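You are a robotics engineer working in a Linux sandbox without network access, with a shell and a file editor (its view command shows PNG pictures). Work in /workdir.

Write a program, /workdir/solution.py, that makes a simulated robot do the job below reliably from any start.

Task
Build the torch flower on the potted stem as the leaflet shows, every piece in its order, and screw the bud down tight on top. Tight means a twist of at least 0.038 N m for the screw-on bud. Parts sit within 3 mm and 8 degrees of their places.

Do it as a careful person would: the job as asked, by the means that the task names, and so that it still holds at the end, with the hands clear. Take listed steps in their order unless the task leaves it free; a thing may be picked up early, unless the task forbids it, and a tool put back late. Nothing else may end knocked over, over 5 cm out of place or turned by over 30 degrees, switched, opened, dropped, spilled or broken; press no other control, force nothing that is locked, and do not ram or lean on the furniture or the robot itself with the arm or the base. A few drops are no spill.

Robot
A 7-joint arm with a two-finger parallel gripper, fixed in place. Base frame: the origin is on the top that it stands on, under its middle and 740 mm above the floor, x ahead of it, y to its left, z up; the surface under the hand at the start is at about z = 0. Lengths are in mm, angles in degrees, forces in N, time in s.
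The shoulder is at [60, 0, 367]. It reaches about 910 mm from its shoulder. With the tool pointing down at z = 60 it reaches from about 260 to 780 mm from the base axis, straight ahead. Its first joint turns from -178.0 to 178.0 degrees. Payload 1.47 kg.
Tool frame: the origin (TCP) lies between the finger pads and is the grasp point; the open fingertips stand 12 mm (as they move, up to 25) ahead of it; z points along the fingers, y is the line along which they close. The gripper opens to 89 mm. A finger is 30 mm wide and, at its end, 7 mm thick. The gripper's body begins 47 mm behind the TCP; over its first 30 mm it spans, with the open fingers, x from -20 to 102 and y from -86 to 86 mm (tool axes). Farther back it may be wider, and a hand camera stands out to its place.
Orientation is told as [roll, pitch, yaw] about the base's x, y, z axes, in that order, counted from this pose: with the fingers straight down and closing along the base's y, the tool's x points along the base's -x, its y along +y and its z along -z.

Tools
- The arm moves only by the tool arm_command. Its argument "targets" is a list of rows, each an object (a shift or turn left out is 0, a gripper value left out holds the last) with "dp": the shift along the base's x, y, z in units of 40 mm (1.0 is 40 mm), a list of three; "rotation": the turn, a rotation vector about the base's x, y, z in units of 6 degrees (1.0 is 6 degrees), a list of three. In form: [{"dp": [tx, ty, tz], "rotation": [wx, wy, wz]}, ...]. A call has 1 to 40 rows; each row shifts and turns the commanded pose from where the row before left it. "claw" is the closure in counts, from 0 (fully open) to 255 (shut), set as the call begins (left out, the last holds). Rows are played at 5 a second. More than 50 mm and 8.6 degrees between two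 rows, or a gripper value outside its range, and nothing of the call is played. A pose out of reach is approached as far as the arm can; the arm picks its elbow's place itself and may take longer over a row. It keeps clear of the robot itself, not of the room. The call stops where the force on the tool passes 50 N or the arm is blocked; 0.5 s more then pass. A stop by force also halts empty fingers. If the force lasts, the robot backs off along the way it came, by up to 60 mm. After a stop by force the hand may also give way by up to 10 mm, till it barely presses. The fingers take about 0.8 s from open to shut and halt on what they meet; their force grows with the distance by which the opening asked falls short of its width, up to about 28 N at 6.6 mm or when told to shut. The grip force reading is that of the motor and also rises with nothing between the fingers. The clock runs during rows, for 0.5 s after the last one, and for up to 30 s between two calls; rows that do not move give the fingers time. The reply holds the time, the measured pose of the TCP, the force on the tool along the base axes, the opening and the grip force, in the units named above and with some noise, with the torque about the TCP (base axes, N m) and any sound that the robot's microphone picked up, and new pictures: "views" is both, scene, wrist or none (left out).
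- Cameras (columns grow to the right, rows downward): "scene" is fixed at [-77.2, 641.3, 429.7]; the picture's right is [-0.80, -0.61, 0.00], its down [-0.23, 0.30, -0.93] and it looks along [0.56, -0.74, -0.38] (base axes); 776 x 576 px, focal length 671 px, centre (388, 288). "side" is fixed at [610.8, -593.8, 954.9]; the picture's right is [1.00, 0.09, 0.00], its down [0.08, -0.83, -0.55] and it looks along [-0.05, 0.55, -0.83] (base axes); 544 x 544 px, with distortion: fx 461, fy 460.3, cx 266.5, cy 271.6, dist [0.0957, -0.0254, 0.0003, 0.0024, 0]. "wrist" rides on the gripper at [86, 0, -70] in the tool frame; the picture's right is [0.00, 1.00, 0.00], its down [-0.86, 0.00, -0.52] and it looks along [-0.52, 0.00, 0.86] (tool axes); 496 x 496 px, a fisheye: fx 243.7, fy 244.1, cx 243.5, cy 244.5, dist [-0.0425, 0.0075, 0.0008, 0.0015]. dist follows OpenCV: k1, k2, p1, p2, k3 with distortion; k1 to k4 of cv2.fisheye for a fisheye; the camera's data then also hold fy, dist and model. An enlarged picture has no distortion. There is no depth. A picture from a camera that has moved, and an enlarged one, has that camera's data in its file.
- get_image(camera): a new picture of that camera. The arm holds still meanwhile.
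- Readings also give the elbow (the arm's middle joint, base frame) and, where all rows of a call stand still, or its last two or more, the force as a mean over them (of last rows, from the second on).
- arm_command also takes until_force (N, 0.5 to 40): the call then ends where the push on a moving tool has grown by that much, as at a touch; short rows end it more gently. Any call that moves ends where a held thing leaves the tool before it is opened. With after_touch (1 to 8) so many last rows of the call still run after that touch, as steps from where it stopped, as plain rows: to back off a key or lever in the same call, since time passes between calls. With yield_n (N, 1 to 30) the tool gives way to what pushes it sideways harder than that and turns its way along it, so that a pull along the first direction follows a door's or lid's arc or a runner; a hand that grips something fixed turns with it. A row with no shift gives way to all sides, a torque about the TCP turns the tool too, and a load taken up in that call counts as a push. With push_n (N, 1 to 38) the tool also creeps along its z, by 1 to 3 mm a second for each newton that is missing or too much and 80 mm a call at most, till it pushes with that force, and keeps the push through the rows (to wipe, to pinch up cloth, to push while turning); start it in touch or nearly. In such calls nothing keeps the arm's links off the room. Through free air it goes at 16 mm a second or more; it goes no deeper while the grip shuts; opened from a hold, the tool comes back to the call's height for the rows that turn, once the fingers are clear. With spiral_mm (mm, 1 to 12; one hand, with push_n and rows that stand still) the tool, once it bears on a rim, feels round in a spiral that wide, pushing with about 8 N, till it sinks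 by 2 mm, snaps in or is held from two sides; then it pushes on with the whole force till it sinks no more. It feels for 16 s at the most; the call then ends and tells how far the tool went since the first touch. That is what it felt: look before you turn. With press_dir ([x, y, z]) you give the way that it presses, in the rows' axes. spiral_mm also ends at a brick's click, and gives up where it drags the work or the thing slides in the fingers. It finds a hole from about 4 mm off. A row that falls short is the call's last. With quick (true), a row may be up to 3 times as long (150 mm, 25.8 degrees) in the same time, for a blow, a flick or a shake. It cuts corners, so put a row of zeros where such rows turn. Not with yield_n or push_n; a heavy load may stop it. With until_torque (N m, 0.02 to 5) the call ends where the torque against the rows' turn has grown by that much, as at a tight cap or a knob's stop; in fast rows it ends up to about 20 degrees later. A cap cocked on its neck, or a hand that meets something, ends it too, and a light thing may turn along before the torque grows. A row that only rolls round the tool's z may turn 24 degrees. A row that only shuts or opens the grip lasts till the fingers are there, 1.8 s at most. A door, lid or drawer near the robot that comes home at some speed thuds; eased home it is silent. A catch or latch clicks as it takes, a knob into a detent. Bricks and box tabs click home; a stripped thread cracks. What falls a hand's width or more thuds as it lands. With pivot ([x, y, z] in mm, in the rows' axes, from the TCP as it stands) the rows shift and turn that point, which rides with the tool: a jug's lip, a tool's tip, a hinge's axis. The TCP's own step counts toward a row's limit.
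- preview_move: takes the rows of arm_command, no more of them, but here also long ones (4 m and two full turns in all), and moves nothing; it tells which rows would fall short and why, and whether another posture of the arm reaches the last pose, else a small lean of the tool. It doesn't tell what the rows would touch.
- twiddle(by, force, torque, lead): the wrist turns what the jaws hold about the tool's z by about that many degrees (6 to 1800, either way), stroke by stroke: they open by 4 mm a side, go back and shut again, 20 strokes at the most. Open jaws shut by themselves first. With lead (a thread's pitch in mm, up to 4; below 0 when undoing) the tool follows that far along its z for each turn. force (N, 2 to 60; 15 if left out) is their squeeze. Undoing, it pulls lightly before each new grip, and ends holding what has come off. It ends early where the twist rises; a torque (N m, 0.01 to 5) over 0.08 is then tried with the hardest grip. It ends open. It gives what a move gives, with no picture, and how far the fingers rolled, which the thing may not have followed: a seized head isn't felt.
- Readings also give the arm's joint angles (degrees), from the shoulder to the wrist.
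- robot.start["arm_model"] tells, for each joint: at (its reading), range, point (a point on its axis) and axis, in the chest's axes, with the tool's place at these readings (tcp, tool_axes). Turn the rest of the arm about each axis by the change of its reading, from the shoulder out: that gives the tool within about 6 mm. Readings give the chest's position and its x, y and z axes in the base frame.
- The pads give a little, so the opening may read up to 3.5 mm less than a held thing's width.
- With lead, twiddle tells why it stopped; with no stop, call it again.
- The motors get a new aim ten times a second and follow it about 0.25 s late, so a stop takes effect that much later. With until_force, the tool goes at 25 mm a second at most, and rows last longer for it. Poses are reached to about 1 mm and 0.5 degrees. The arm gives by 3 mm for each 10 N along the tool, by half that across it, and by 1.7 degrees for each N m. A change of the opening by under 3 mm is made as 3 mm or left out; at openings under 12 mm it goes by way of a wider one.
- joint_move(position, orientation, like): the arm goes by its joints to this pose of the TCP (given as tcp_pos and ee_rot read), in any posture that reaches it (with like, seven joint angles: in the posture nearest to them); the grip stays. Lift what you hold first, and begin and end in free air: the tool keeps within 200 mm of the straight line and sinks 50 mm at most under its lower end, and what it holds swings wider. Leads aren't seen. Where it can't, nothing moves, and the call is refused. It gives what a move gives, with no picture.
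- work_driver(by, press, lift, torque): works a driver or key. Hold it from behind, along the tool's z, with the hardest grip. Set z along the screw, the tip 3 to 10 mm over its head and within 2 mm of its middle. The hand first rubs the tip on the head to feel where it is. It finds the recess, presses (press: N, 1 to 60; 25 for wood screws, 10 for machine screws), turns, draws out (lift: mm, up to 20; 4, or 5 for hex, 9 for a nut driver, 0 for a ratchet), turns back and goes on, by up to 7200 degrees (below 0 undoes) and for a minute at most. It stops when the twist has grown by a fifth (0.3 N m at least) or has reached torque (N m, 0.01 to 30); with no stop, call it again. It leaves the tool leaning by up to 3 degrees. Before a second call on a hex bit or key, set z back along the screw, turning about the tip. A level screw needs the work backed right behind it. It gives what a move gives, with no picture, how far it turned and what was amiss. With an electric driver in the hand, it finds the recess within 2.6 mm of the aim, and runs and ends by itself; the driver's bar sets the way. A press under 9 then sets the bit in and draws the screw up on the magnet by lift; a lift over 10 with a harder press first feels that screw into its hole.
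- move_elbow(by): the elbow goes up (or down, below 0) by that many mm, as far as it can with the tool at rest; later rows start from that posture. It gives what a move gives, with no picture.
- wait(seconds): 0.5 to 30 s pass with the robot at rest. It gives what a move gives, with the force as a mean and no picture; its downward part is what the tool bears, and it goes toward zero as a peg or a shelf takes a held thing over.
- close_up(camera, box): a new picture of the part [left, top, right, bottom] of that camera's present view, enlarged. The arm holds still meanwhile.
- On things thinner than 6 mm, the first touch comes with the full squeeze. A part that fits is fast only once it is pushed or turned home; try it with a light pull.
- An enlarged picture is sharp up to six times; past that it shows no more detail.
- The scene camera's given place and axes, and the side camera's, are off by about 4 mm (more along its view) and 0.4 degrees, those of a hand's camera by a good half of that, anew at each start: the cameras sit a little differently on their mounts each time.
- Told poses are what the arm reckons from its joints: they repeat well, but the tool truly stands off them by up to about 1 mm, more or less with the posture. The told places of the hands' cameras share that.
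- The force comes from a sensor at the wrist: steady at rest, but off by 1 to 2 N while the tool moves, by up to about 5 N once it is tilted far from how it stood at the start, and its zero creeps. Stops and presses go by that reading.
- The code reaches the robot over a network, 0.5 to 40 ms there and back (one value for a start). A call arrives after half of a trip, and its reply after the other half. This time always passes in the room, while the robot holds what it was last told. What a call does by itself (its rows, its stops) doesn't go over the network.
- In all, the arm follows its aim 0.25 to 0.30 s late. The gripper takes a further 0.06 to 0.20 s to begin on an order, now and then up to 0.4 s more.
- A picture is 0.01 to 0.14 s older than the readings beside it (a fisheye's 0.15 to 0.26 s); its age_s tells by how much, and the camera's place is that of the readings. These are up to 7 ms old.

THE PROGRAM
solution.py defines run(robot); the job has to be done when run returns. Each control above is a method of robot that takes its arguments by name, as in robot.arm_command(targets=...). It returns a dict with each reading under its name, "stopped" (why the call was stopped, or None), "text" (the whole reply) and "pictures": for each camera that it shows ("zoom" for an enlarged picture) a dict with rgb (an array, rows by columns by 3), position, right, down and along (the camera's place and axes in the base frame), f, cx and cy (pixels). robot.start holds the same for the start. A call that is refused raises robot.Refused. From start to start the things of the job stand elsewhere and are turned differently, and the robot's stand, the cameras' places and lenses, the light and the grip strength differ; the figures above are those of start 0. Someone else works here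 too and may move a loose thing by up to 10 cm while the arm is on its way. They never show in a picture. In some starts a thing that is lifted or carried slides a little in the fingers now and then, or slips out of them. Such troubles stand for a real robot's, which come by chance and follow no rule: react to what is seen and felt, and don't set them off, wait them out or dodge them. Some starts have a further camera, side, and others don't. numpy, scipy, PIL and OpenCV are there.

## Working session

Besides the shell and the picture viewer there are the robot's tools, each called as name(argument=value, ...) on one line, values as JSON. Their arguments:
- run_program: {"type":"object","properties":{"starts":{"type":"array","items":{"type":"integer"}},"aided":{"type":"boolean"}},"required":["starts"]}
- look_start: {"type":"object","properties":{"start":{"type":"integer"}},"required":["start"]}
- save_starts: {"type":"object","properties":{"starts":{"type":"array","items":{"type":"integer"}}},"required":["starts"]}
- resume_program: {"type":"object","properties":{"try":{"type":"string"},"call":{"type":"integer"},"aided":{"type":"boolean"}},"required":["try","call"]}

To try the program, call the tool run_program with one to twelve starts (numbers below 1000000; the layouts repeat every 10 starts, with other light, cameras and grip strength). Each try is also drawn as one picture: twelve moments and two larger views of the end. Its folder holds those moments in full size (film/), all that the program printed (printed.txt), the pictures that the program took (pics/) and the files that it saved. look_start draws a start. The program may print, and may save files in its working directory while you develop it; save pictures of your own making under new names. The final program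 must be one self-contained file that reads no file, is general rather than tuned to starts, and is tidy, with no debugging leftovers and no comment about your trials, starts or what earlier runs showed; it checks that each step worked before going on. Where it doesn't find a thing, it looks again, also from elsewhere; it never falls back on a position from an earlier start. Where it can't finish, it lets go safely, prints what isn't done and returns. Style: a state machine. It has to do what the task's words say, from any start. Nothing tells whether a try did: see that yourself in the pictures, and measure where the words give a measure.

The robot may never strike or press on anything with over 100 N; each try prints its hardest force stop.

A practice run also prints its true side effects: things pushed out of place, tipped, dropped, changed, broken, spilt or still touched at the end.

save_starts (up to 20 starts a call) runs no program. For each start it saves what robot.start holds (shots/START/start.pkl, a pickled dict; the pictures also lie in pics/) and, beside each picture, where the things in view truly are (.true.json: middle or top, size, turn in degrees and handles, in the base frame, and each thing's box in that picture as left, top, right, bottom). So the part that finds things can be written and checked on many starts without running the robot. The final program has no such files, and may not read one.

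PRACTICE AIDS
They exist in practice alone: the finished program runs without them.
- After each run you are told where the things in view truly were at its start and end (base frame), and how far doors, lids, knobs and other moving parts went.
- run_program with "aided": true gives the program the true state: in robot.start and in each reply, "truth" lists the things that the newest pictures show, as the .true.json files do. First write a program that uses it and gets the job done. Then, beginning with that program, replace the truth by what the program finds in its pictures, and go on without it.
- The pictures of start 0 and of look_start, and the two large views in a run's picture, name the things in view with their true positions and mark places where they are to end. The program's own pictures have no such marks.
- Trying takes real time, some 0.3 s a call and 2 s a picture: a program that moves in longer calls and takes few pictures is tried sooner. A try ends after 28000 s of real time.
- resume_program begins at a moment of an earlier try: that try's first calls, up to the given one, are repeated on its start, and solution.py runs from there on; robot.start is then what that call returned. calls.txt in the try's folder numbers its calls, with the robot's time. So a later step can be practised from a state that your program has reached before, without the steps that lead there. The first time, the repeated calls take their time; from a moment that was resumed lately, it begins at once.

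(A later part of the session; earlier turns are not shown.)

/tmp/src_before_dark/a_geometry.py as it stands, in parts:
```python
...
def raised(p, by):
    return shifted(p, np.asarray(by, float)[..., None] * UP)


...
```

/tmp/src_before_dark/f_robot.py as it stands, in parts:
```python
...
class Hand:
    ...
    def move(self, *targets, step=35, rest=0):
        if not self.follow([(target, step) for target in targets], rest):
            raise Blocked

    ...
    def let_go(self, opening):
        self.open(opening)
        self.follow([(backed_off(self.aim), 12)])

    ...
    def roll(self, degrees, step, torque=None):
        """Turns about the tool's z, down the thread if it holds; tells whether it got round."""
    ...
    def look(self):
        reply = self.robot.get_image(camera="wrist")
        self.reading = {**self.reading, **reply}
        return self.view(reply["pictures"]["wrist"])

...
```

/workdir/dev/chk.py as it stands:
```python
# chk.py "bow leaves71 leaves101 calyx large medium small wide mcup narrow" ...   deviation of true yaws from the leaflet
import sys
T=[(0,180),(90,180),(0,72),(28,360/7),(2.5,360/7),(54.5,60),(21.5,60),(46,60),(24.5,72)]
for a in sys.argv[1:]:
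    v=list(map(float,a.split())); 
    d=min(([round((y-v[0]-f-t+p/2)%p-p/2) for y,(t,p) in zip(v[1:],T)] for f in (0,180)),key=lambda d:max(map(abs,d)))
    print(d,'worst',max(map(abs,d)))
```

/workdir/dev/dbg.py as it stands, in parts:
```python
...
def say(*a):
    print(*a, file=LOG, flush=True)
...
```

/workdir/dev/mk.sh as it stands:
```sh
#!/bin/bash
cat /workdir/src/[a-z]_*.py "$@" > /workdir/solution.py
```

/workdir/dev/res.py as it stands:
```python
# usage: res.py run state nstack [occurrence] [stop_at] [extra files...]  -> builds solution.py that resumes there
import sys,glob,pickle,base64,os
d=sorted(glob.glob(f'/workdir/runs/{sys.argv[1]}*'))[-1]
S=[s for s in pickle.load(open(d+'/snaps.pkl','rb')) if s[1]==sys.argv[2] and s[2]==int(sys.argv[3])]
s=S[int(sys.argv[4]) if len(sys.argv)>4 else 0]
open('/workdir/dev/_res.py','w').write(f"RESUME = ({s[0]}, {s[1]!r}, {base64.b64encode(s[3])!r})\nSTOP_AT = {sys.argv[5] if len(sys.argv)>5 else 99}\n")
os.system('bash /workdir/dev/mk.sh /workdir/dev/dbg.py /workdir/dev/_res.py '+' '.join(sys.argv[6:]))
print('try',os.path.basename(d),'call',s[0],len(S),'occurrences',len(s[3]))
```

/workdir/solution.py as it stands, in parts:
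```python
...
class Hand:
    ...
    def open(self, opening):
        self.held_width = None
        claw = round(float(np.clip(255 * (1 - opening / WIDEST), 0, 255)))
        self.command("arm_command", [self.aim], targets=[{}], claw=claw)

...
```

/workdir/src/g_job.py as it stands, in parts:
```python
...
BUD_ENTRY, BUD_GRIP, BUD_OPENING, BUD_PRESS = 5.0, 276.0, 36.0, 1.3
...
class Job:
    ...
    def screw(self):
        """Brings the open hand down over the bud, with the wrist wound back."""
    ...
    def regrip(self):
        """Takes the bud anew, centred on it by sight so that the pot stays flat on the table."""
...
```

```bash
cd /workdir && cat > dev/x_turn.py <<'E'

# practice only: after tightening, the pot is turned on by the bud
_done = Job.done
def done(self):
    hand = self.hand; self.turned = 0
    self.screw(); self.regrip(); hand.move(raised(hand.aim, 1.3)); hand.roll(50, 4); say('  twist', hand.twist); hand.let_go(BUD_OPENING); hand.look()
    return _done(self)
Job.done = done
E
python dev/res.py 048_start118 screw 13 0 99 /workdir/dev/x_turn.py
```

```text
try 048_start118 call 672 1 occurrences 42598
```

resume_program(try="048_start118", call=672, aided=true)

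```text
start 118: the program ran to its end; ended at 1270 s after 283 calls; force stops 0; side effects: none; picture: runs/049_start118/film.png
truly, at the start (base frame, mm): weighted stem pot middle [417.0, 282.0, 118.0], turned 7.0 degrees; moss disc middle [55.0, 235.0, 23.0], turned 0.0 degrees; ribbon bow middle [257.0, 329.0, 14.0], turned -37.0 degrees; leaf pair middle [75.0, 440.0, 26.0], turned 0.0 degrees; stem sleeve middle [189.0, 417.0, 26.0], turned 148.0 degrees; leaf pair middle [75.0, 375.0, 26.0], turned 0.0 degrees; stem sleeve middle [258.0, 239.0, 8.0], turned 101.0 degrees; calyx middle [137.0, 305.0, 24.0], turned 0.0 degrees; large whorl middle [726.0, 418.0, 26.0], turned 0.0 degrees; medium whorl middle [509.0, 405.0, 18.0], turned 7.0 degrees; small whorl middle [735.0, 285.0, 29.0], turned 0.0 degrees; wide petal cup middle [625.0, 310.0, 35.0], turned 0.0 degrees; medium petal cup middle [575.0, 234.0, 35.0], turned -81.0 degrees; narrow petal cup middle [717.0, 165.0, 16.0], turned -8.0 degrees; screw-on bud middle [267.0, 414.0, 12.0], turned -123.0 degrees; whorl board middle [655.0, 335.0, 13.0], turned 0.0 degrees
truly, at the end (base frame, mm): weighted stem pot middle [417.0, 282.0, 118.0], turned -47.0 degrees; moss disc middle [417.0, 282.0, 46.0], turned -105.0 degrees; ribbon bow middle [414.0, 281.0, 57.0], turned 110.0 degrees; leaf pair middle [417.0, 282.0, 71.0], turned 110.0 degrees; stem sleeve middle [417.0, 282.0, 85.0], turned -83.0 degrees; leaf pair middle [417.0, 282.0, 101.0], turned 18.0 degrees; stem sleeve middle [418.0, 282.0, 114.0], turned -68.0 degrees; calyx middle [415.0, 282.0, 128.0], turned -178.0 degrees; large whorl middle [417.0, 285.0, 142.0], turned 86.0 degrees; medium whorl middle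 [416.0, 280.0, 157.0], turned -94.0 degrees; small whorl middle [417.0, 283.0, 176.0], turned -12.0 degrees; wide petal cup middle [416.0, 283.0, 196.0], turned -45.0 degrees; medium petal cup middle [416.0, 283.0, 212.0], turned 36.0 degrees; narrow petal cup middle [417.0, 282.0, 227.0], turned -77.0 degrees; screw-on bud middle [417.0, 282.0, 254.0], turned 10.0 degrees; whorl board middle [654.0, 335.0, 13.0], turned 0.0 degrees
Traceback (most recent call last):
  File "solution.py", line 2428, in run
    job.run(first)
    ~~~~~~~^^^^^^^
  File "solution.py", line 1731, in run
    state = getattr(self, state.name.lower())()
  File "solution.py", line 2446, in done
    return _done(self)
  File "solution.py", line 2403, in outer
    try: r = inner(self)
             ~~~~~^^^^^^
  File "solution.py", line 2306, in done
    print(f"The flower is built; the bud was tightened with {self.tightened:.3f} N m.")
                                                            ^^^^^^^^^^^^^^^^^^^^
TypeError: unsupported format string passed to NoneType.__format__
13:screw inspect search choose search survey + screw T T inspect screw regrip done TYPEERROR
```

```bash
cd /workdir && python dev/lg.py 049_start118 "." "THREAD" | grep -v "     off" | cut -c1-170 | head -30; sed -n 660,676p runs/049_start118/calls.txt | cut -c1-150; python dev/lg.py 048_start118 "CHOOSE 13" "REGRIP" | cut -c1-170 | head -30
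```

```text
 |SCREW
  fit#0 screw-on bud 0.07 moved [-0.0,-0.5,0.0] 0.0deg err[-206.6,-47.5,229.8] tilt 0.0/88 |INSPECT
  fit#2 screw-on bud 0.09 moved [0.2,-0.6,0.1] 2.1deg err[-206.3,-47.6,236.9] tilt 1.0/88 |SEARCH
  found screw-on bud NONE 0.2s
CHOOSE 13 screw-on bud |SEARCH |SURVEY
  fit#3 pot 0.95 moved [3.3,-1.3,0.0] 0.0deg err[-0.7,0.7]
  found screw-on bud 0.97 [621.8,329.4,29.6] err[-1.2,0.4,-0.4] tilt 87.7/88  0.7s
  lens [-0.0,-0.3,-1.9] [-0.01,0.01] pot [415.3,282.7]
CHOOSE 13 screw-on bud
  plan cost 4.5 lean 70 wtilt 18 contact 14.7 drop 0 brush 0.0 width 26.4 pick [615.5,318.1,48.2] |REACH
  fit#11 screw-on bud 0.94 moved [-0.7,-0.8,-0.1] 0.4deg err[-1.9,-0.5,-0.5] tilt 87.5/88 |PICK |CARRY
  fit#12 screw-on bud 0.89 moved [0.9,-0.5,-0.7] 2.7deg err[0.7,0.6,0.9] tilt 2.7/2
  fit#28 stem 0.80 moved [1.2,-0.2,-0.4] 0.0deg err[0.6,0.5]
660 879.6 s arm_command
661 880.9 s arm_command
662 882.6 s arm_command
663 883.8 s arm_command
664 885.2 s arm_command
665 886.4 s arm_command
666 887.8 s arm_command
667 889.9 s joint_move
668 892.0 s joint_move
669 893.1 s arm_command
670 893.2 s close_up
671 894.6 s arm_command
672 894.6 s close_up
673 898.4 s arm_command
674 901.5 s joint_move
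675 902.7 s arm_command
676 902.7 s close_up

CHOOSE 13 screw-on bud
  plan cost 4.9 lean 90 wtilt 4 contact 17.0 drop 0 brush 0.0 width 26.4 pick [271.2,410.0,28.6] |REACH
  fit#285 screw-on bud 0.97 moved [0.4,-0.3,0.1] 0.2deg |PICK |CARRY
  fit#286 screw-on bud 0.98 moved [-0.6,0.3,0.2] 1.7deg
  fit#287 stem 0.88 moved [0.9,-0.3,-0.2] 0.0deg |THREAD
     off [-0.3,0.1,-0.0] 0.2deg base [-0.3,0.2,291.5] aimbase [-0.0,0.0] tilt 0.1
     off [-0.1,-0.4,0.3] 0.1deg base [0.1,-0.5,242.3] aimbase [0.3,-0.2] tilt 0.1
   c662 901s arm_c {8,uf3.5} [430.3,272.8,266.3] F [0.3,-0.2,0.0] T 0.09 w 23.5 ! row 8: force
     off [-0.4,-0.6,-0.0] 0.2deg base [-0.2,-0.7,232.0] aimbase [0.3,-0.2] tilt 0.2 |RELEASE |INSPECT
  fit#288 screw-on bud 0.98 moved [-0.2,-0.7,-0.6] 4.7deg |SCREW
  fit#289 screw-on bud 0.91 moved [-0.3,-0.0,0.3] 0.0deg
```

View /workdir/runs/049_start118/film.png

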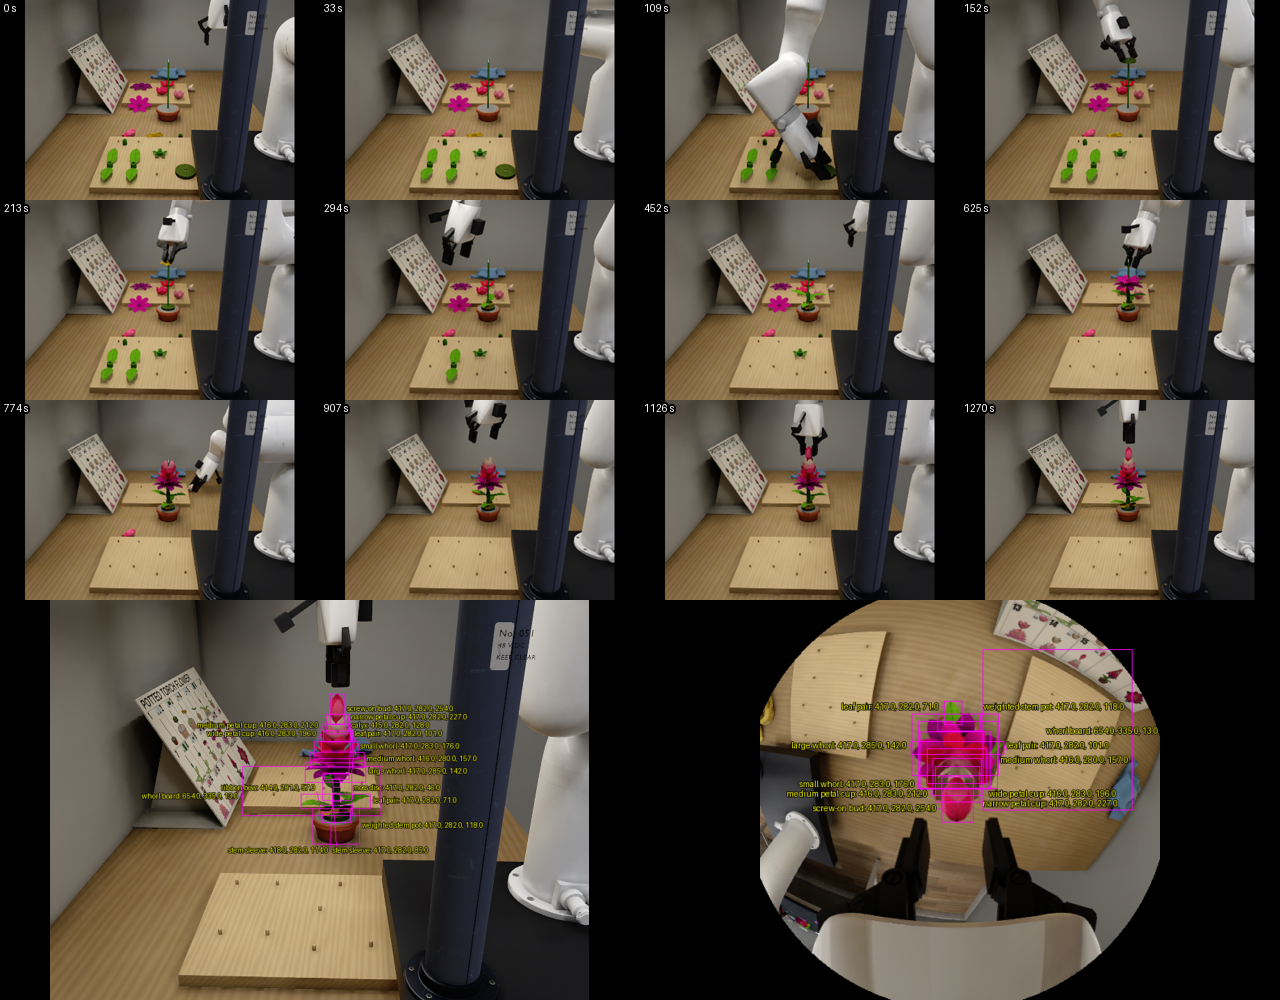

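```bash
cd /workdir && bash dev/mk.sh && awk 'length>100{print FILENAME": "FNR": "length}' solution.py; wc -l solution.py; python - <<'E'
import ast,re,collections
src=open('/workdir/solution.py').read(); t=ast.parse(src)
names=collections.Counter(re.findall(r'[A-Za-z_]\w*',src))
defs=set()
for n in ast.walk(t):
    if isinstance(n,(ast.FunctionDef,ast.ClassDef)): defs.add(n.name)
    if isinstance(n,ast.Name) and isinstance(n.ctx,ast.Store): defs.add(n.id)
    if isinstance(n,ast.Attribute) and isinstance(n.ctx,ast.Store): defs.add(n.attr)
    if isinstance(n,ast.alias): defs.add((n.asname or n.name).split('.')[0])
print('used once:',sorted(d for d in defs if names[d]<2))
for f in ast.walk(t):
    if isinstance(f,ast.FunctionDef):
        st={n.id for n in ast.walk(f) if isinstance(n,ast.Name) and isinstance(n.ctx,ast.Store)}|{a.arg for a in f.args.args}
        ld={n.id for n in ast.walk(f) if isinstance(n,ast.Name) and isinstance(n.ctx,ast.Load)}
        if st-ld-{'_','self','cls'}: print(f.name,st-ld-{'_','self','cls'})
print(re.findall(r'open\(|print\(|truth|pickle',src))
E
grep -n "#" solution.py | grep -v "# ---" | cut -c1-130; sed -n 1,32p solution.py
```

```text
2317 solution.py
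used once: ['adjust', 'choose', 'finish', 'give_up', 'inspect', 'recover', 'regrip', 'release', 'search', 'survey', 'tighten']
['open(', 'open(', 'open(', 'open(', 'open(', 'open(', 'open(', 'open(', 'open(', 'open(', 'open(', 'print(', 'print(', 'open(']
23:# Geometry.  A pose is a 4 x 4 matrix; most helpers also take stacks of them.
122:# The kit.  A part's frame has its origin under the hub, z along the bore, x through a petal.
309:# The leaflet: the pieces from the soil up, each with its turn about the stem from the bow's.
331:# The hand and the arm.
335:LEAST_BEND = math.radians(32)  # with a straighter elbow the arm falls short of its aim
481:# Seeing.  Parts are found by colour, then their meshes are drawn onto the pictures' edges.
485:CLOTH, WALL = 85.0, 1000.0  # the heights given to what is neither wood nor a part
1083:# Planning.  Each grasp is weighed at the part and at the stem together.
1088:SIGHT_LINE = 44.0  # the lean at which the hand camera looks along a held part's bore
1093:SHELF_DEPTH, SHELF_CLEAR = 240.0, 575.0  # a shelf hangs on the wall; the arm's axis keeps this low
1094:SAFE_DEPTH = 580.0  # up to this far from the wall, a part does not roll off the table
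1445:# Moving and looking.
1663:# The job, as a state machine.
1671:YAW_TOLERANCES = (3.2, 4, 5, 6, 7)  # what passes after no, one, two ... adjustments
1674:FREE_RUN, WRIST_TRAVEL = 6 * 360 - 35.0, 115.0  # the turn before the bud begins to bear; the stroke
1738:    # What is known -------------------------------------------------------------------------
1798:    # Finding things ------------------------------------------------------------------------
1896:    # Taking a part -------------------------------------------------------------------------
2011:    # Putting it on the stem ----------------------------------------------------------------
2214:    # The bud, and the end ------------------------------------------------------------------
"""Builds the torch flower on the potted stem and screws the bud down on top.

The hand camera finds the pot and the parts by fitting their shapes to its pictures.  Each piece
is gripped, measured in the hand, felt onto the stem and checked there before the next is taken.
The job itself is the state machine at the end of the file.
"""

import contextlib
import copy
import dataclasses
import enum
import functools
import itertools
import math

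import cv2
import numpy as np
from scipy.interpolate import CubicSpline
from scipy.linalg import block_diag
from scipy.spatial.transform import Rotation

# ---------------------------------------------------------------------------------------------
# Geometry.  A pose is a 4 x 4 matrix; most helpers also take stacks of them.
# ---------------------------------------------------------------------------------------------

EY, UP = np.eye(3)[1:]
FINGERS_DOWN = np.diag([-1.0, 1.0, -1.0])


def norm(v):
    return np.linalg.norm(v, axis=-1)
```

```bash
cd /workdir && sed -n 96,362p src/e_plan.py
```

```text
def stem_room(held, width):
    """How much stem may stand above the base of a held part before it meets the hand."""
    steps = np.arange(0, 210, 3.0)
    blocked = box_gap(carry(held, steps[:, None] * UP), BODY_BOXES) < 6.5
    blocked |= box_gap(carry(held, steps[:, None] * UP), finger_boxes(width)) < 4
    return np.where(blocked.any(-1), steps[blocked.argmax(-1)], steps[-1])


class Jaws:
    """The hand as it closes on a thing of some width."""

    def __init__(self, width):
        self.width, self.opening = width, width + (9 if width < 20 else 12)
        self.skin = hand_skin(self.opening, width)


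def hand_front(boxes):
    """How far the hand reaches ahead of the TCP, for each millimetre across the tool."""
    front = np.full((301, 301), -999.0)
    for (x0, y0, _), (x1, y1, z) in boxes:
        patch = front[math.floor(x0) + 149:math.ceil(x1) + 152,
                      math.ceil(y0) + 150:math.floor(y1) + 151]
        np.maximum(patch, z, out=patch)
    return front


class Grasps(Jaws):
    """All the ways to take one grip on a part: poses of the tool in the part's frame.

    For each: its lean, the length along which the pads bear, how nearly the hand brushes
    the rest of the part (0 to 1), and how much stem may stand above the part.
    """

    def __init__(self, kind, half, low, high, headings):
        super().__init__(2 * half)
        middle, tip = (low + high) / 2 * UP, tip_reach(self.width)
        stiff = kind.points[kind.points[:, 1] > (-7.5 if kind is BOW else -np.inf)]
        root = 7 * unit(stiff * (1, 1, 0)) + 2.5 * UP
        solid = np.concatenate([root + share * (stiff - root) for share in (0.4, 0.7, 1)])
        solid = solid[np.unique(np.round(solid / 1.7), axis=0, return_index=True)[1]]
        fronts = (hand_front(hand_boxes(self.opening, self.width + 1 + 2 * kind.soft)),
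                  hand_front(hand_boxes(self.opening) + [[-2.5], [2.5]]))

        found = []
        for lean, across in itertools.product(LEANS, (-19, -15, -11, -6, 0, 6, 11, 15, 19)):
            axes = tool_axes(headings, lean)
            local = carry(inverse(axes), solid - middle) + (across, 0, 0)
            x, y = np.moveaxis(np.round(local[..., :2]).astype(int) + 150, -1, 0)
            deepest, roomy = ((front[x, y] - local[..., 2]).max(1) + 0.3 for front in fronts)
            for along in tip - np.array([-6, -3, -0.5, 1.5, 3.5, 6, 9, 14]):
                for k in np.flatnonzero(deepest < along + 2.5):
                    depth = max(along, deepest[k])
                    brush = min(max(roomy[k] - depth, 0) / 6, 1)
                    found.append((axes[k], (across, 0, depth), lean, brush))
        axes, spots, leans, brushes = (np.array(column) for column in zip(*found))
        poses = pose(middle) @ axes @ pose(-spots)

        heights = np.linspace(low, high, 40)
        x, _, z = np.moveaxis(carry(inverse(poses), heights[:, None] * UP), -1, 0)
        inside = np.minimum(np.minimum(15 - abs(x), tip - z), (11 - abs(x) + tip - z) / 1.4)
        contact = np.mean(np.clip(inside / 1.5, 0, 1), -1) * (high - low)
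        keep = contact > 1.5
        self.poses, self.leans = poses[keep], leans[keep]
        self.contact, self.brushes = contact[keep], brushes[keep]
        self.stem_room = np.concatenate([stem_room(inverse(some), self.width)
                                         for some in np.array_split(self.poses, 20)])


@functools.cache
def grasps_of(kind):
    return [Grasps(kind, *grip) for grip in kind.grips]


def azimuth(point):
    return math.degrees(math.atan2(point[1] - BASE[1], point[0] - BASE[0]))


def outward(tools):
    return unit((tools[..., :3, 3] - BASE) * (1, 1, 0))


def backed_off(tools):
    return tools @ pose((0, 0, -APPROACH))


def aloft(tools, points, level=CARRY_LEVEL):
    """The tools raised till their points pass over the stem, and drawn away from the arm's base."""
    rise = np.maximum(level - carry(tools, points)[..., 2].min(-1), 0)
    cramped = np.maximum(290 - norm(tools[..., :2, 3] - BASE[:2]), 0)
    return raised(shifted(tools, cramped[..., None] * outward(tools)), rise)


def postures_over(arm, tools, highs, room):
    """Postures high over the tools from which the arm can go down and in, and the worst strain."""
    over, strain = arm.postures(highs)
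    joints, descent = over, backed_off(tools) - highs
    for step in [highs + share * descent for share in (0.33, 0.67, 1)] + [tools]:
        higher = joints
        joints, reached = arm.solve(step, higher, 14)
        fine = reached & (np.abs(joints - higher).max(-1) < 0.9) & room.clears_arm(arm, joints)
        strain = np.where(fine, np.maximum(strain, arm.strain(joints)), np.inf)
    return over, np.where(room.clears_arm(arm, over), strain, np.inf)


def likeness(picks, tried):
    """A cost for poses that are like some which have not worked."""
    return sum(8 * np.exp(-(angle_between(picks, old) / 35) ** 2) * (distance(picks, old) < 50)
               for old in tried)


@dataclasses.dataclass
class Plan:
    """A grasp: the tool's poses at the part and where it goes, and the arm's postures over them."""
    cost: float
    thing: Thing
    jaws: Jaws
    pick: np.ndarray
    over_pick: np.ndarray
    home: np.ndarray
    over_home: np.ndarray
    to_stem: bool = True


def approaches(arm, room, picks, skin):
    """Postures over each pick, and the strain of coming in from there (infinite: no way)."""
    hovers = backed_off(picks)
    highs = aloft(hovers, skin)
    joints, strain = postures_over(arm, picks, highs, room)
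    for share in (0, 0.25, 0.5, 0.75):
        strain[room.gap(carry(hovers + share * (highs - hovers), skin), room.near) < 2] = np.inf
    return joints, strain


def roomy_place(room, kind, around):
    """A place near a point and well within the table's edge, with room all round a part."""
    steps = np.arange(-350, 351, 10)
    shifts = lattice(steps, steps, [0])
    places = around + shifts
    merit = -0.15 * norm(shifts) - 999 * (abs(norm(places - BASE) - 460) > 150)
    merit -= 3 * np.maximum(room.wall - places @ room.to_wall - SAFE_DEPTH, 0)
    for height, wanted in ((0, kind.extent + 55), (60, 190)):
        free = cv2.distanceTransform(np.uint8(room.near <= height), cv2.DIST_L2, 5) * Room.CELL
        merit += np.minimum(free[room.cells(places)], wanted)
    return places[merit.argmax()]


def pinch_spots(thing):
    """Where level jaws bear evenly on a part's middle or end: (cost, back, place, width)."""
    for back in np.arange(0, 360, 5):
        frame = placed(tool_axes(back, 0), thing.middle)
        local = carry(inverse(frame), thing.points)
        for x in (0, local[:, 0].min())[:1 + (thing.kind.extent > 40)]:
            band = local[abs(local[:, 0] - x) < 15]
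            low, high = band[:, 1].min(), band[:, 1].max()
            one, other = (band[abs(band[:, 1] - end) < 1] for end in (low, high))
            skew = norm(one[:, None, ::2] - other[:, ::2]).min()
            if 12 < high - low < WIDEST - 13 and skew < 4:
                place = carry(frame, (one.mean(0) + other.mean(0))[None] / 2)[0]
                yield skew + abs(x) / 10, back, place, high - low


def pinches(room, thing, leans):
    """Ways to pinch a part however it lies: (cost, jaws, lean, the tool's pose)."""
    on_pad = lattice((0, -5, 5, -9, 9, -11.5, 11.5, -13, 13), [0], (14, 9, 5, 3, 1.5))
    depths = np.minimum(15 - abs(on_pad[:, 0]), on_pad[:, 2])
    for cost, back, place, width in pinch_spots(thing):
        jaws = Jaws(width)
        boxes = hand_boxes(jaws.opening, width + 2)
        for lean in leans:
            tools = placed(tool_axes(back, lean), place) @ pose(on_pad - (0, 0, tip_reach(width)))
            free = np.flatnonzero(room.hand_gap(tools, jaws.skin) > 0.6)
            for i in free[np.argsort(-depths[free])]:
                if box_gap(carry(inverse(tools[i]), thing.points[::4]), boxes).min() > 0:
                    yield cost + 15 / depths[i] + abs(lean) / 40, jaws, lean, tools[i]
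                    break


def plan_aside(arm, room, thing, place, tried, right_it):
    """The best pinch that takes a part to a place, and may right it if it is upside down."""
    upside_down = right_it and tilt(thing.pose) > 115 and not thing.kind.two_way
    leans = (60, 52, 44) if upside_down else (0, 12, 25, 40, 55, -12, -25, -40)
    options = [(cost + likeness(pick, tried), jaws, lean, pick)
               for cost, jaws, lean, pick in pinches(room, thing, leans)]
    best, yaws = None, np.arange(-135, 181, 45)
    for cost, jaws, lean, pick in sorted(options, key=lambda option: option[0]):
        if best and cost + 2 > best.cost:
            break
        rolled = turn(pick[:3, 1], -(lean + 55) * upside_down) @ pose(-thing.middle)
        lowest = min(carry(rolled, thing.points)[:, 2].min(),
                     carry(rolled @ pick, jaws.skin)[:, 2].min() - 1)
        homes = pose(place - lowest * UP) @ turn(UP, yaws) @ rolled @ pick
        joints, strain = approaches(arm, room, np.concatenate([pick[None], homes]), jaws.skin)
        costs = (cost + strain[0] + strain[1:] + abs(yaws) / 90
                 + upside_down * tilt(rolled @ thing.pose) / 8)
        i = costs.argmin()
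        if costs[i] < (best.cost if best else np.inf):
            best = Plan(costs[i], thing, jaws, pick, joints[0], homes[i], joints[1 + i], False)
    return best


class Planner:
    """Finds the best way to bring a part to any of its seats on the stem.

    room holds all but the part itself; stack_room also leaves out the stem.
    tried are poses of the tool that have not worked.
    """

    def __init__(self, arm, seats, room, stack_room, tried, on_stem):
        self.arm, self.seats, self.room, self.stack_room = arm, seats, room, stack_room
        self.tried, self.on_stem = tried, on_stem
        self.level, self.fall_cost = seats[0, 2, 3], 0.04 if len(seats) > 9 else 0.12
        tools = placed(tool_axes(HEADINGS[:, None], LEANS), seats[0, :3, 3] + 22 * UP)
        self.joints, self.strain = postures_over(
            arm, tools, raised(tools, CARRY_LEVEL - self.level), stack_room)

    def best(self, thing):
        starts = thing.pose @ flips(thing.kind)[:1 if self.on_stem else 2]
        best = None
        for start, grasps in itertools.product(starts, grasps_of(thing.kind)):
            part = Thing(thing.kind, start)
            costs, homes, over_homes = self.weigh(thing.kind, start, grasps)
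            order = np.argsort(costs)[:np.isfinite(costs).sum()]
            for batch in np.array_split(order, 1 + len(order) // 1000):
                if not len(batch) or (best and costs[batch[0]] + 0.5 > best.cost):
                    break
                for i, more, joints in self.feasible(part, grasps, batch, homes):
                    if not best or costs[i] + more < best.cost:
                        best = Plan(costs[i] + more, part, grasps, start @ grasps.poses[i], joints,
                                    homes[i], over_homes[i])
        return best

    def drops(self, grasps):
        return np.maximum(0, STEM_TOP - self.level - grasps.stem_room)

    def weigh(self, kind, start, grasps):
        """Each grasp's cost before obstacles, with its best pose and posture at the stem."""
        sideways = grasps.poses[:, :3, 1] @ np.swapaxes(self.seats[:, :3, :3], 1, 2)
        backs = np.round(np.degrees(np.arctan2(-sideways[..., 0], sideways[..., 1])) / 10)
        backs, leans = backs.astype(int) % 36, np.searchsorted(LEANS, grasps.leans)
        seat = self.strain[backs, leans].argmin(0)
        cells = backs[seat, np.arange(len(seat))], leans
        picks, drops = start @ grasps.poses, self.drops(grasps)
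        costs = (self.strain[cells] + 22 / grasps.contact + self.fall_cost * drops + (drops > 3)
                 + ((180 - tilt(picks)) / 50) ** 2 + (picks[:, 2, 1] / 0.26) ** 2
                 + (9 if kind.soft else 3) * np.sin(np.radians(grasps.leans - SIGHT_LINE)) ** 2
                 + (grasps.leans / 90) ** 2 + 2 * grasps.brushes
                 + (grasps.leans < -10) * (6 if kind is BUD else 1) + likeness(picks, self.tried))
        longest_drop = 0 if self.on_stem else STEM_TOP - self.level - 3
        costs[(tilt(picks) < 100) | (drops > longest_drop)] = np.inf
        return costs, self.seats[seat] @ grasps.poses, self.joints[cells]

    def feasible(self, thing, grasps, batch, homes):
        """Those of a batch that the room and the arm allow, with their added cost and posture."""
        picks = thing.pose @ grasps.poses[batch]
        gaps = self.room.hand_gap(picks, grasps.skin)
        free = np.flatnonzero(gaps > 0.6)
        ways = np.round(picks[free, :3, 1:3].reshape(-1, 6) * 8)
        alike = np.unique(np.c_[ways, gaps[free] > 1.8], axis=0, return_index=True)[1]
        batch, picks, gaps = batch[free[alike]], picks[free[alike]], gaps[free[alike]]
        if not len(batch):
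            return []
        joints, costs = approaches(self.arm, self.room, picks, grasps.skin)
        short = 0.6 - self.stack_room.hand_gap(
            raised(homes[batch], self.drops(grasps)[batch]), grasps.skin)
        costs[short > (-2.5 if thing.kind is BUD else 0 if self.on_stem else 60)] = np.inf
        costs += 1.2 / gaps + self.fall_cost * np.maximum(short, 0)
        return [option for option in zip(batch, costs, joints) if option[1] < np.inf]
```

```bash
cd /workdir && rm -rf /tmp/src_ok1 && cp -r src /tmp/src_ok1 && bash dev/mk.sh dev/dbg.py && df -h /workdir | tail -1
```

```text
/dev/vda        252G   14G   68G  18% /
```

run_program(starts=[119,120,121,122])

```text
start 119: the program ran to its end; ended at 1100 s after 800 calls; force stops 0; side effects: none; picture: runs/050_start119/film.png
truly, at the start (base frame, mm): weighted stem pot middle [341.0, -368.0, 118.0], turned 123.0 degrees; moss disc middle [684.0, -199.0, 23.0], turned 165.0 degrees; ribbon bow middle [419.0, -375.0, 6.0], turned -96.0 degrees; leaf pair middle [611.0, -391.0, 26.0], turned 165.0 degrees; stem sleeve middle [567.0, -428.0, 6.0], turned 165.0 degrees; leaf pair middle [590.0, -312.0, 26.0], turned -7.0 degrees; stem sleeve middle [518.0, -379.0, 26.0], turned -111.0 degrees; calyx middle [518.0, -117.0, 24.0], turned 148.0 degrees; large whorl middle [-26.0, -418.0, 26.0], turned 180.0 degrees; medium whorl middle [114.0, -423.0, 26.0], turned 180.0 degrees; small whorl middle [-35.0, -285.0, 29.0], turned 180.0 degrees; wide petal cup middle [61.0, -273.0, 35.0], turned -1.0 degrees; medium petal cup middle [140.0, -245.0, 35.0], turned -180.0 degrees; narrow petal cup middle [94.0, -158.0, 17.0], turned 146.0 degrees; screw-on bud middle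 [523.0, -229.0, 30.0], turned -35.0 degrees; greenery board middle [600.0, -280.0, 13.0], turned 165.0 degrees
truly, at the end (base frame, mm): weighted stem pot middle [346.0, -371.0, 118.0], turned 83.0 degrees; moss disc middle [346.0, -371.0, 46.0], turned -26.0 degrees; ribbon bow middle [344.0, -370.0, 57.0], turned -126.0 degrees; leaf pair middle [347.0, -370.0, 101.0], turned -37.0 degrees; stem sleeve middle [347.0, -371.0, 114.0], turned 137.0 degrees; leaf pair middle [346.0, -371.0, 71.0], turned -126.0 degrees; stem sleeve middle [346.0, -371.0, 85.0], turned 111.0 degrees; calyx middle [345.0, -372.0, 128.0], turned -162.0 degrees; large whorl middle [344.0, -369.0, 142.0], turned 134.0 degrees; medium whorl middle [348.0, -373.0, 157.0], turned -46.0 degrees; small whorl middle [346.0, -371.0, 176.0], turned -129.0 degrees; wide petal cup middle [346.0, -371.0, 196.0], turned 135.0 degrees; medium petal cup middle [346.0, -371.0, 212.0], turned -81.0 degrees; narrow petal cup middle [346.0, -371.0, 227.0], turned 153.0 degrees; screw-on bud middle [346.0, -371.0, 254.0], turned -46.0 degrees; whorl board middle [45.0, -335.0, 13.0], turned -180.0 degrees
The flower is built; the bud was tightened with 0.065 N m.
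0:survey +; 8:+ adjust release inspect; 13:+ screw T T T T T inspect done finish

start 120: the program ran to its end; ended at 1258 s after 923 calls; force stops 0; side effects: none; picture: runs/050_start120/film.png
truly, at the start (base frame, mm): weighted stem pot middle [515.0, -67.0, 118.0], turned -132.0 degrees; moss disc middle [239.0, 92.0, 23.0], turned -37.0 degrees; ribbon bow middle [278.0, 160.0, 24.0], turned -37.0 degrees; leaf pair middle [425.0, 272.0, 17.0], turned -98.0 degrees; stem sleeve middle [413.0, 87.0, 26.0], turned -160.0 degrees; leaf pair middle [358.0, 188.0, 27.0], turned -40.0 degrees; stem sleeve middle [266.0, 298.0, 8.0], turned 90.0 degrees; calyx middle [334.0, 300.0, 24.0], turned 139.0 degrees; large whorl middle [815.0, -237.0, 26.0], turned -46.0 degrees; medium whorl middle [722.0, -132.0, 26.0], turned -46.0 degrees; small whorl middle [726.0, -336.0, 29.0], turned -46.0 degrees; wide petal cup middle [667.0, -239.0, 35.0], turned -46.0 degrees; medium petal cup middle [576.0, -237.0, 35.0], turned -46.0 degrees; narrow petal cup middle [551.0, -329.0, 17.0], turned -73.0 degrees; screw-on bud middle [451.0, 24.0, 12.0], turned -36.0 degrees; greenery board middle [347.0, 136.0, 13.0], turned -37.0 degrees
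truly, at the end (base frame, mm): weighted stem pot middle [516.0, -65.0, 118.0], turned -138.0 degrees; moss disc middle [517.0, -65.0, 46.0], turned -11.0 degrees; ribbon bow middle [514.0, -63.0, 57.0], turned 38.0 degrees; leaf pair middle [516.0, -65.0, 71.0], turned -142.0 degrees; stem sleeve middle [517.0, -65.0, 85.0], turned 67.0 degrees; leaf pair middle [516.0, -65.0, 101.0], turned 129.0 degrees; stem sleeve middle [516.0, -65.0, 114.0], turned 44.0 degrees; calyx middle [518.0, -67.0, 128.0], turned -35.0 degrees; large whorl middle [517.0, -63.0, 142.0], turned 66.0 degrees; medium whorl middle [519.0, -66.0, 157.0], turned -10.0 degrees; small whorl middle [517.0, -65.0, 176.0], turned 153.0 degrees; wide petal cup middle [517.0, -65.0, 196.0], turned 0.0 degrees; medium petal cup middle [517.0, -65.0, 212.0], turned -37.0 degrees; narrow petal cup middle [515.0, -65.0, 227.0], turned 134.0 degrees; screw-on bud middle [516.0, -65.0, 254.0], turned 68.0 degrees; whorl board middle [706.0, -243.0, 13.0], turned -46.0 degrees
The flower is built; the bud was tightened with 0.072 N m.
0:survey +; 2:choose clear reach pick set_down search +; 6:+ adjust release inspect; 12:choose reach search + adjust release inspect; 13:+ screw tighten T T inspect done finish

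start 121: the program ran to its end; ended at 1037 s after 732 calls; force stops 0; side effects: none; picture: runs/050_start121/film.png
truly, at the start (base frame, mm): weighted stem pot middle [445.0, -64.0, 118.0], turned -27.0 degrees; moss disc middle [165.0, 133.0, 23.0], turned -45.0 degrees; ribbon bow middle [304.0, 283.0, 24.0], turned -95.0 degrees; leaf pair middle [245.0, -24.0, 11.0], turned -36.0 degrees; stem sleeve middle [382.0, 78.0, 6.0], turned -135.0 degrees; leaf pair middle [277.0, 218.0, 26.0], turned -45.0 degrees; stem sleeve middle [439.0, 195.0, 26.0], turned -95.0 degrees; calyx middle [272.0, 124.0, 24.0], turned -45.0 degrees; large whorl middle [809.0, -218.0, 26.0], turned -45.0 degrees; medium whorl middle [713.0, -115.0, 26.0], turned -45.0 degrees; small whorl middle [721.0, -318.0, 29.0], turned -45.0 degrees; wide petal cup middle [645.0, -262.0, 35.0], turned -154.0 degrees; medium petal cup middle [569.0, -223.0, 35.0], turned -45.0 degrees; narrow petal cup middle [593.0, -372.0, 17.0], turned -119.0 degrees; screw-on bud middle [467.0, 142.0, 14.0], turned -22.0 degrees
truly, at the end (base frame, mm): weighted stem pot middle [448.0, -64.0, 118.0], turned -47.0 degrees; moss disc middle [448.0, -64.0, 46.0], turned -81.0 degrees; ribbon bow middle [444.0, -63.0, 57.0], turned 77.0 degrees; leaf pair middle [448.0, -64.0, 101.0], turned -13.0 degrees; stem sleeve middle [448.0, -64.0, 114.0], turned 32.0 degrees; leaf pair middle [447.0, -64.0, 71.0], turned 78.0 degrees; stem sleeve middle [447.0, -64.0, 85.0], turned -177.0 degrees; calyx middle [446.0, -65.0, 128.0], turned -140.0 degrees; large whorl middle [446.0, -63.0, 142.0], turned 157.0 degrees; medium whorl middle [445.0, -64.0, 157.0], turned -176.0 degrees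; small whorl middle [447.0, -64.0, 176.0], turned -169.0 degrees; wide petal cup middle [447.0, -63.0, 196.0], turned 38.0 degrees; medium petal cup middle [448.0, -64.0, 212.0], turned 122.0 degrees; narrow petal cup middle [447.0, -64.0, 227.0], turned -116.0 degrees; screw-on bud middle [448.0, -64.0, 254.0], turned -98.0 degrees; greenery board middle [278.0, 161.0, 13.0], turned -45.0 degrees
The flower is built; the bud was tightened with 0.085 N m.
0:survey +; 6:+ adjust release inspect; 13:+ screw T T T inspect done finish

start 122: the program ran to its end; ended at 1186 s after 874 calls; force stops 0; side effects: none; picture: runs/050_start122/film.png
truly, at the start (base frame, mm): weighted stem pot middle [390.0, 282.0, 118.0], turned 106.0 degrees; moss disc middle [16.0, 234.0, 23.0], turned 3.0 degrees; ribbon bow middle [2.0, 311.0, 24.0], turned 3.0 degrees; leaf pair middle [47.0, 492.0, 11.0], turned 29.0 degrees; stem sleeve middle [139.0, 348.0, 26.0], turned -101.0 degrees; leaf pair middle [29.0, 375.0, 26.0], turned 3.0 degrees; stem sleeve middle [259.0, 481.0, 8.0], turned 97.0 degrees; calyx middle [95.0, 308.0, 24.0], turned 3.0 degrees; large whorl middle [726.0, 418.0, 26.0], turned 0.0 degrees; medium whorl middle [586.0, 423.0, 26.0], turned 0.0 degrees; small whorl middle [753.0, 257.0, 29.0], turned -88.0 degrees; wide petal cup middle [595.0, 317.0, 35.0], turned 81.0 degrees; medium petal cup middle [634.0, 235.0, 35.0], turned 144.0 degrees; narrow petal cup middle [597.0, 157.0, 17.0], turned -124.0 degrees; screw-on bud middle [215.0, 365.0, 12.0], turned 45.0 degrees; greenery board middle [71.0, 337.0, 13.0], turned 3.0 degrees
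truly, at the end (base frame, mm): weighted stem pot middle [392.0, 286.0, 118.0], turned 86.0 degrees; moss disc middle [391.0, 287.0, 46.0], turned -62.0 degrees; ribbon bow middle [389.0, 287.0, 57.0], turned 83.0 degrees; leaf pair middle [392.0, 286.0, 101.0], turned -6.0 degrees; stem sleeve middle [392.0, 286.0, 114.0], turned 84.0 degrees; leaf pair middle [391.0, 287.0, 71.0], turned 83.0 degrees; stem sleeve middle [391.0, 287.0, 85.0], turned -2.0 degrees; calyx middle [390.0, 285.0, 128.0], turned -137.0 degrees; large whorl middle [392.0, 284.0, 142.0], turned -95.0 degrees; medium whorl middle [390.0, 284.0, 157.0], turned -122.0 degrees; small whorl middle [392.0, 287.0, 176.0], turned -103.0 degrees; wide petal cup middle [391.0, 286.0, 196.0], turned 43.0 degrees; medium petal cup middle [392.0, 286.0, 212.0], turned -51.0 degrees; narrow petal cup middle [393.0, 286.0, 227.0], turned -40.0 degrees; screw-on bud middle [392.0, 286.0, 254.0], turned 24.0 degrees; whorl board middle [655.0, 335.0, 13.0], turned 0.0 degrees
The flower is built; the bud was tightened with 0.150 N m.
0:survey +; 2:+ adjust release inspect; 3:choose reach search +; 8:choose reach pick carry SLIPPED search +; 11:+ adjust release inspect; 13:+ screw T T T inspect done finish
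```

```bash
cd /workdir && python dev/chk.py "-126 -126 -37 -162 134 -46 -129 135 -81 153" "38 -142 129 -35 66 -10 153 0 -37 134" "77 78 -13 -140 157 -176 -169 38 122 -116" "83 83 -6 -137 -95 -122 -103 43 -51 -40"; for r in 050_start119 050_start120 050_start121 050_start122; do echo -n "$r: "; awk '/^TIGHTEN/{t=1; printf "|"} /^(REGRIP|INSPECT)/{t=0} t&&/^   c/&&/targets.: [24]}/{for(i=1;i<=NF;i++) if($i=="T") printf " %s", $(i+1)} /^  turned/{if(t) printf " (%s z%s)", $2,$4}' runs/$r/log.txt; echo; done; python dev/lg.py 050_start119 "^TIGHTEN" "^INSPECT" c | grep -v wait | cut -c1-130 | sed -n 14,50p
```

```text
[0, -1, 0, 1, 0, 2, 0, -1, 2] worst 2
[0, 1, -1, 0, 1, 0, 0, -1, 0] worst 1
[1, 0, -1, 1, 2, 0, 0, -1, -2] worst 2
[0, 1, -4, 0, -2, 0, -2, 0, -4] worst 4
050_start119: | 0.01 0.01 0.03 0.03 0.04 0.03 0.05 (2145 z0.003)| 0.05 0.05 0.07 0.06 0.07 0.07 0.0 (2161 z0.010)| 0.04 0.02 0.04 0.03 0.06 0.05 0.07 (2176 z0.000)| 0.07 0.01 0.06 0.03 0.05 0.03 0.05 (2192 z0.005)| 0.05 0.1 -0.01 (2192 z0.010)
050_start120: | 0.02 0.02 0.02 0.02 0.02 0.02 0.02 (902 z0.015)| 0.03 0.02 0.03 0.04 0.06 0.03 0.05 (2149 z0.020)| 0.04 0.06 0.08 0.09 0.09 0.02 (2149 z0.018)
050_start121: | 0.01 0.01 0.02 0.02 0.04 0.05 0.05 (2149 z0.000)| 0.04 0.06 0.04 0.04 0.07 0.08 0.04 (2165 z0.000)| 0.04 0.02 0.03 0.06 0.06 0.11 0.0 (2165 z0.000)
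050_start122: | -0.02 0.0 -0.04 0.0 0.01 0.03 0.03 (2151 z-0.007)| 0.05 0.05 -0.05 0.02 0.03 0.05 0.0 (2167 z-0.010)| 0.08 0.05 0.0 0.03 0.03 0.04 0.24 -0.01 (2167 z-0.010)
   c733 1041s arm_c {1,claw: 255} [342.9,-368.1,275.6] F [0.1,-0.6,0.7] T 0.0 w 23.8
   c734 1042s arm_c {1} [342.9,-368.2,275.5] F [-0.5,0.1,3.1] T 0.01 w 23.8
  turned 2145 zero 0.010 z 226.1 |TIGHTEN
   c735 1043s arm_c {1} [343.1,-368.4,275.6] F [-1.2,1.0,7.0] T 0.06 w 23.8
   c736 1044s arm_c {4} [343.3,-368.3,275.6] F [-1.2,0.6,6.0] T 0.05 w 23.8
   c737 1045s arm_c {2} [343.8,-369.2,275.7] F [-0.6,1.6,6.4] T 0.05 w 23.8
   c738 1046s arm_c {2} [343.7,-368.5,275.6] F [-0.9,0.5,5.9] T 0.07 w 23.8
   c739 1047s arm_c {2} [344.1,-369.3,275.6] F [-0.1,0.6,6.2] T 0.06 w 23.8
   c740 1048s arm_c {2} [343.6,-368.4,275.7] F [0.0,0.9,5.9] T 0.07 w 23.8
   c741 1049s arm_c {2} [343.9,-368.8,275.7] F [0.7,1.2,5.9] T 0.07 w 23.8
   c742 1050s arm_c {2} [344.1,-368.6,275.6] F [1.0,0.5,5.5] T 0.0 w 23.8
  turned 2161 zero 0.010 z 226.1 |REGRIP
   c743 1052s arm_c {1,claw: 152} [344.6,-368.4,275.4] F [0.1,-0.6,0.5] T 0.0 w 36.3
  fit#313 screw-on bud 0.97 moved [1.7,-0.0,-0.2] 0.0deg
   c745 1052s arm_c {2} [343.4,-368.4,273.4] F [-0.1,-0.6,0.7] T 0.0 w 36.3
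   c749 1057s arm_c {1,claw: 255} [343.6,-368.2,273.4] F [0.2,0.1,0.7] T -0.01 w 23.8
   c750 1057s arm_c {1} [343.8,-368.2,273.3] F [-0.1,0.4,3.2] T 0.01 w 23.8
  turned 2161 zero 0.000 z 225.9 |TIGHTEN
   c751 1058s arm_c {1} [344.1,-368.9,273.3] F [-0.7,1.5,8.5] T 0.06 w 23.8
   c752 1060s arm_c {4} [344.6,-369.7,273.2] F [1.4,1.1,7.2] T 0.04 w 23.8
   c753 1060s arm_c {2} [344.4,-370.5,273.3] F [2.0,-0.4,6.3] T 0.02 w 23.8
   c754 1061s arm_c {2} [344.5,-370.8,273.2] F [1.6,-1.3,6.3] T 0.04 w 23.8
   c755 1062s arm_c {2} [343.7,-370.7,273.2] F [0.9,-1.9,5.9] T 0.03 w 23.8
   c756 1063s arm_c {2} [343.6,-370.8,273.1] F [-0.8,-1.4,7.0] T 0.06 w 23.8
   c757 1064s arm_c {2} [343.5,-370.5,273.1] F [-1.6,0.3,7.8] T 0.05 w 23.8
   c758 1065s arm_c {2} [343.3,-369.6,273.1] F [-1.2,0.7,7.3] T 0.07 w 23.8
  turned 2176 zero 0.000 z 225.9 |REGRIP
   c759 1067s arm_c {1,claw: 152} [343.2,-369.4,273.0] F [-0.2,-0.5,0.4] T 0.0 w 36.3
  fit#314 screw-on bud 0.96 moved [-0.9,-1.4,0.1] 0.0deg
   c761 1068s arm_c {2} [344.0,-368.8,271.9] F [-0.1,-0.5,0.4] T 0.01 w 36.3
   c765 1072s arm_c {1,claw: 255} [344.7,-369.7,272.2] F [-0.5,-0.5,0.9] T 0.0 w 23.8
   c766 1073s arm_c {1} [344.3,-369.5,272.1] F [-0.8,-0.8,3.8] T 0.05 w 23.8
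  turned 2176 zero 0.005 z 226.1 |TIGHTEN
   c767 1073s arm_c {1} [344.5,-370.0,272.1] F [-1.9,0.8,9.5] T 0.06 w 23.8
   c768 1075s arm_c {4} [346.1,-369.8,272.2] F [0.2,1.4,8.9] T 0.07 w 23.8
   c769 1076s arm_c {2} [346.5,-369.8,272.2] F [1.0,1.5,9.0] T 0.01 w 23.8
   c770 1077s arm_c {2} [346.9,-370.0,272.2] F [2.0,0.2,7.7] T 0.06 w 23.8
```

```bash
cd /workdir && bash dev/mk.sh && md5sum solution.py && tail -5 solution.py && cp solution.py /tmp/solution_final1.py
```

```text
8687f05a032fa00538471494e97a031a  solution.py
        return State.END


def run(robot):
    Job(robot).run()
```

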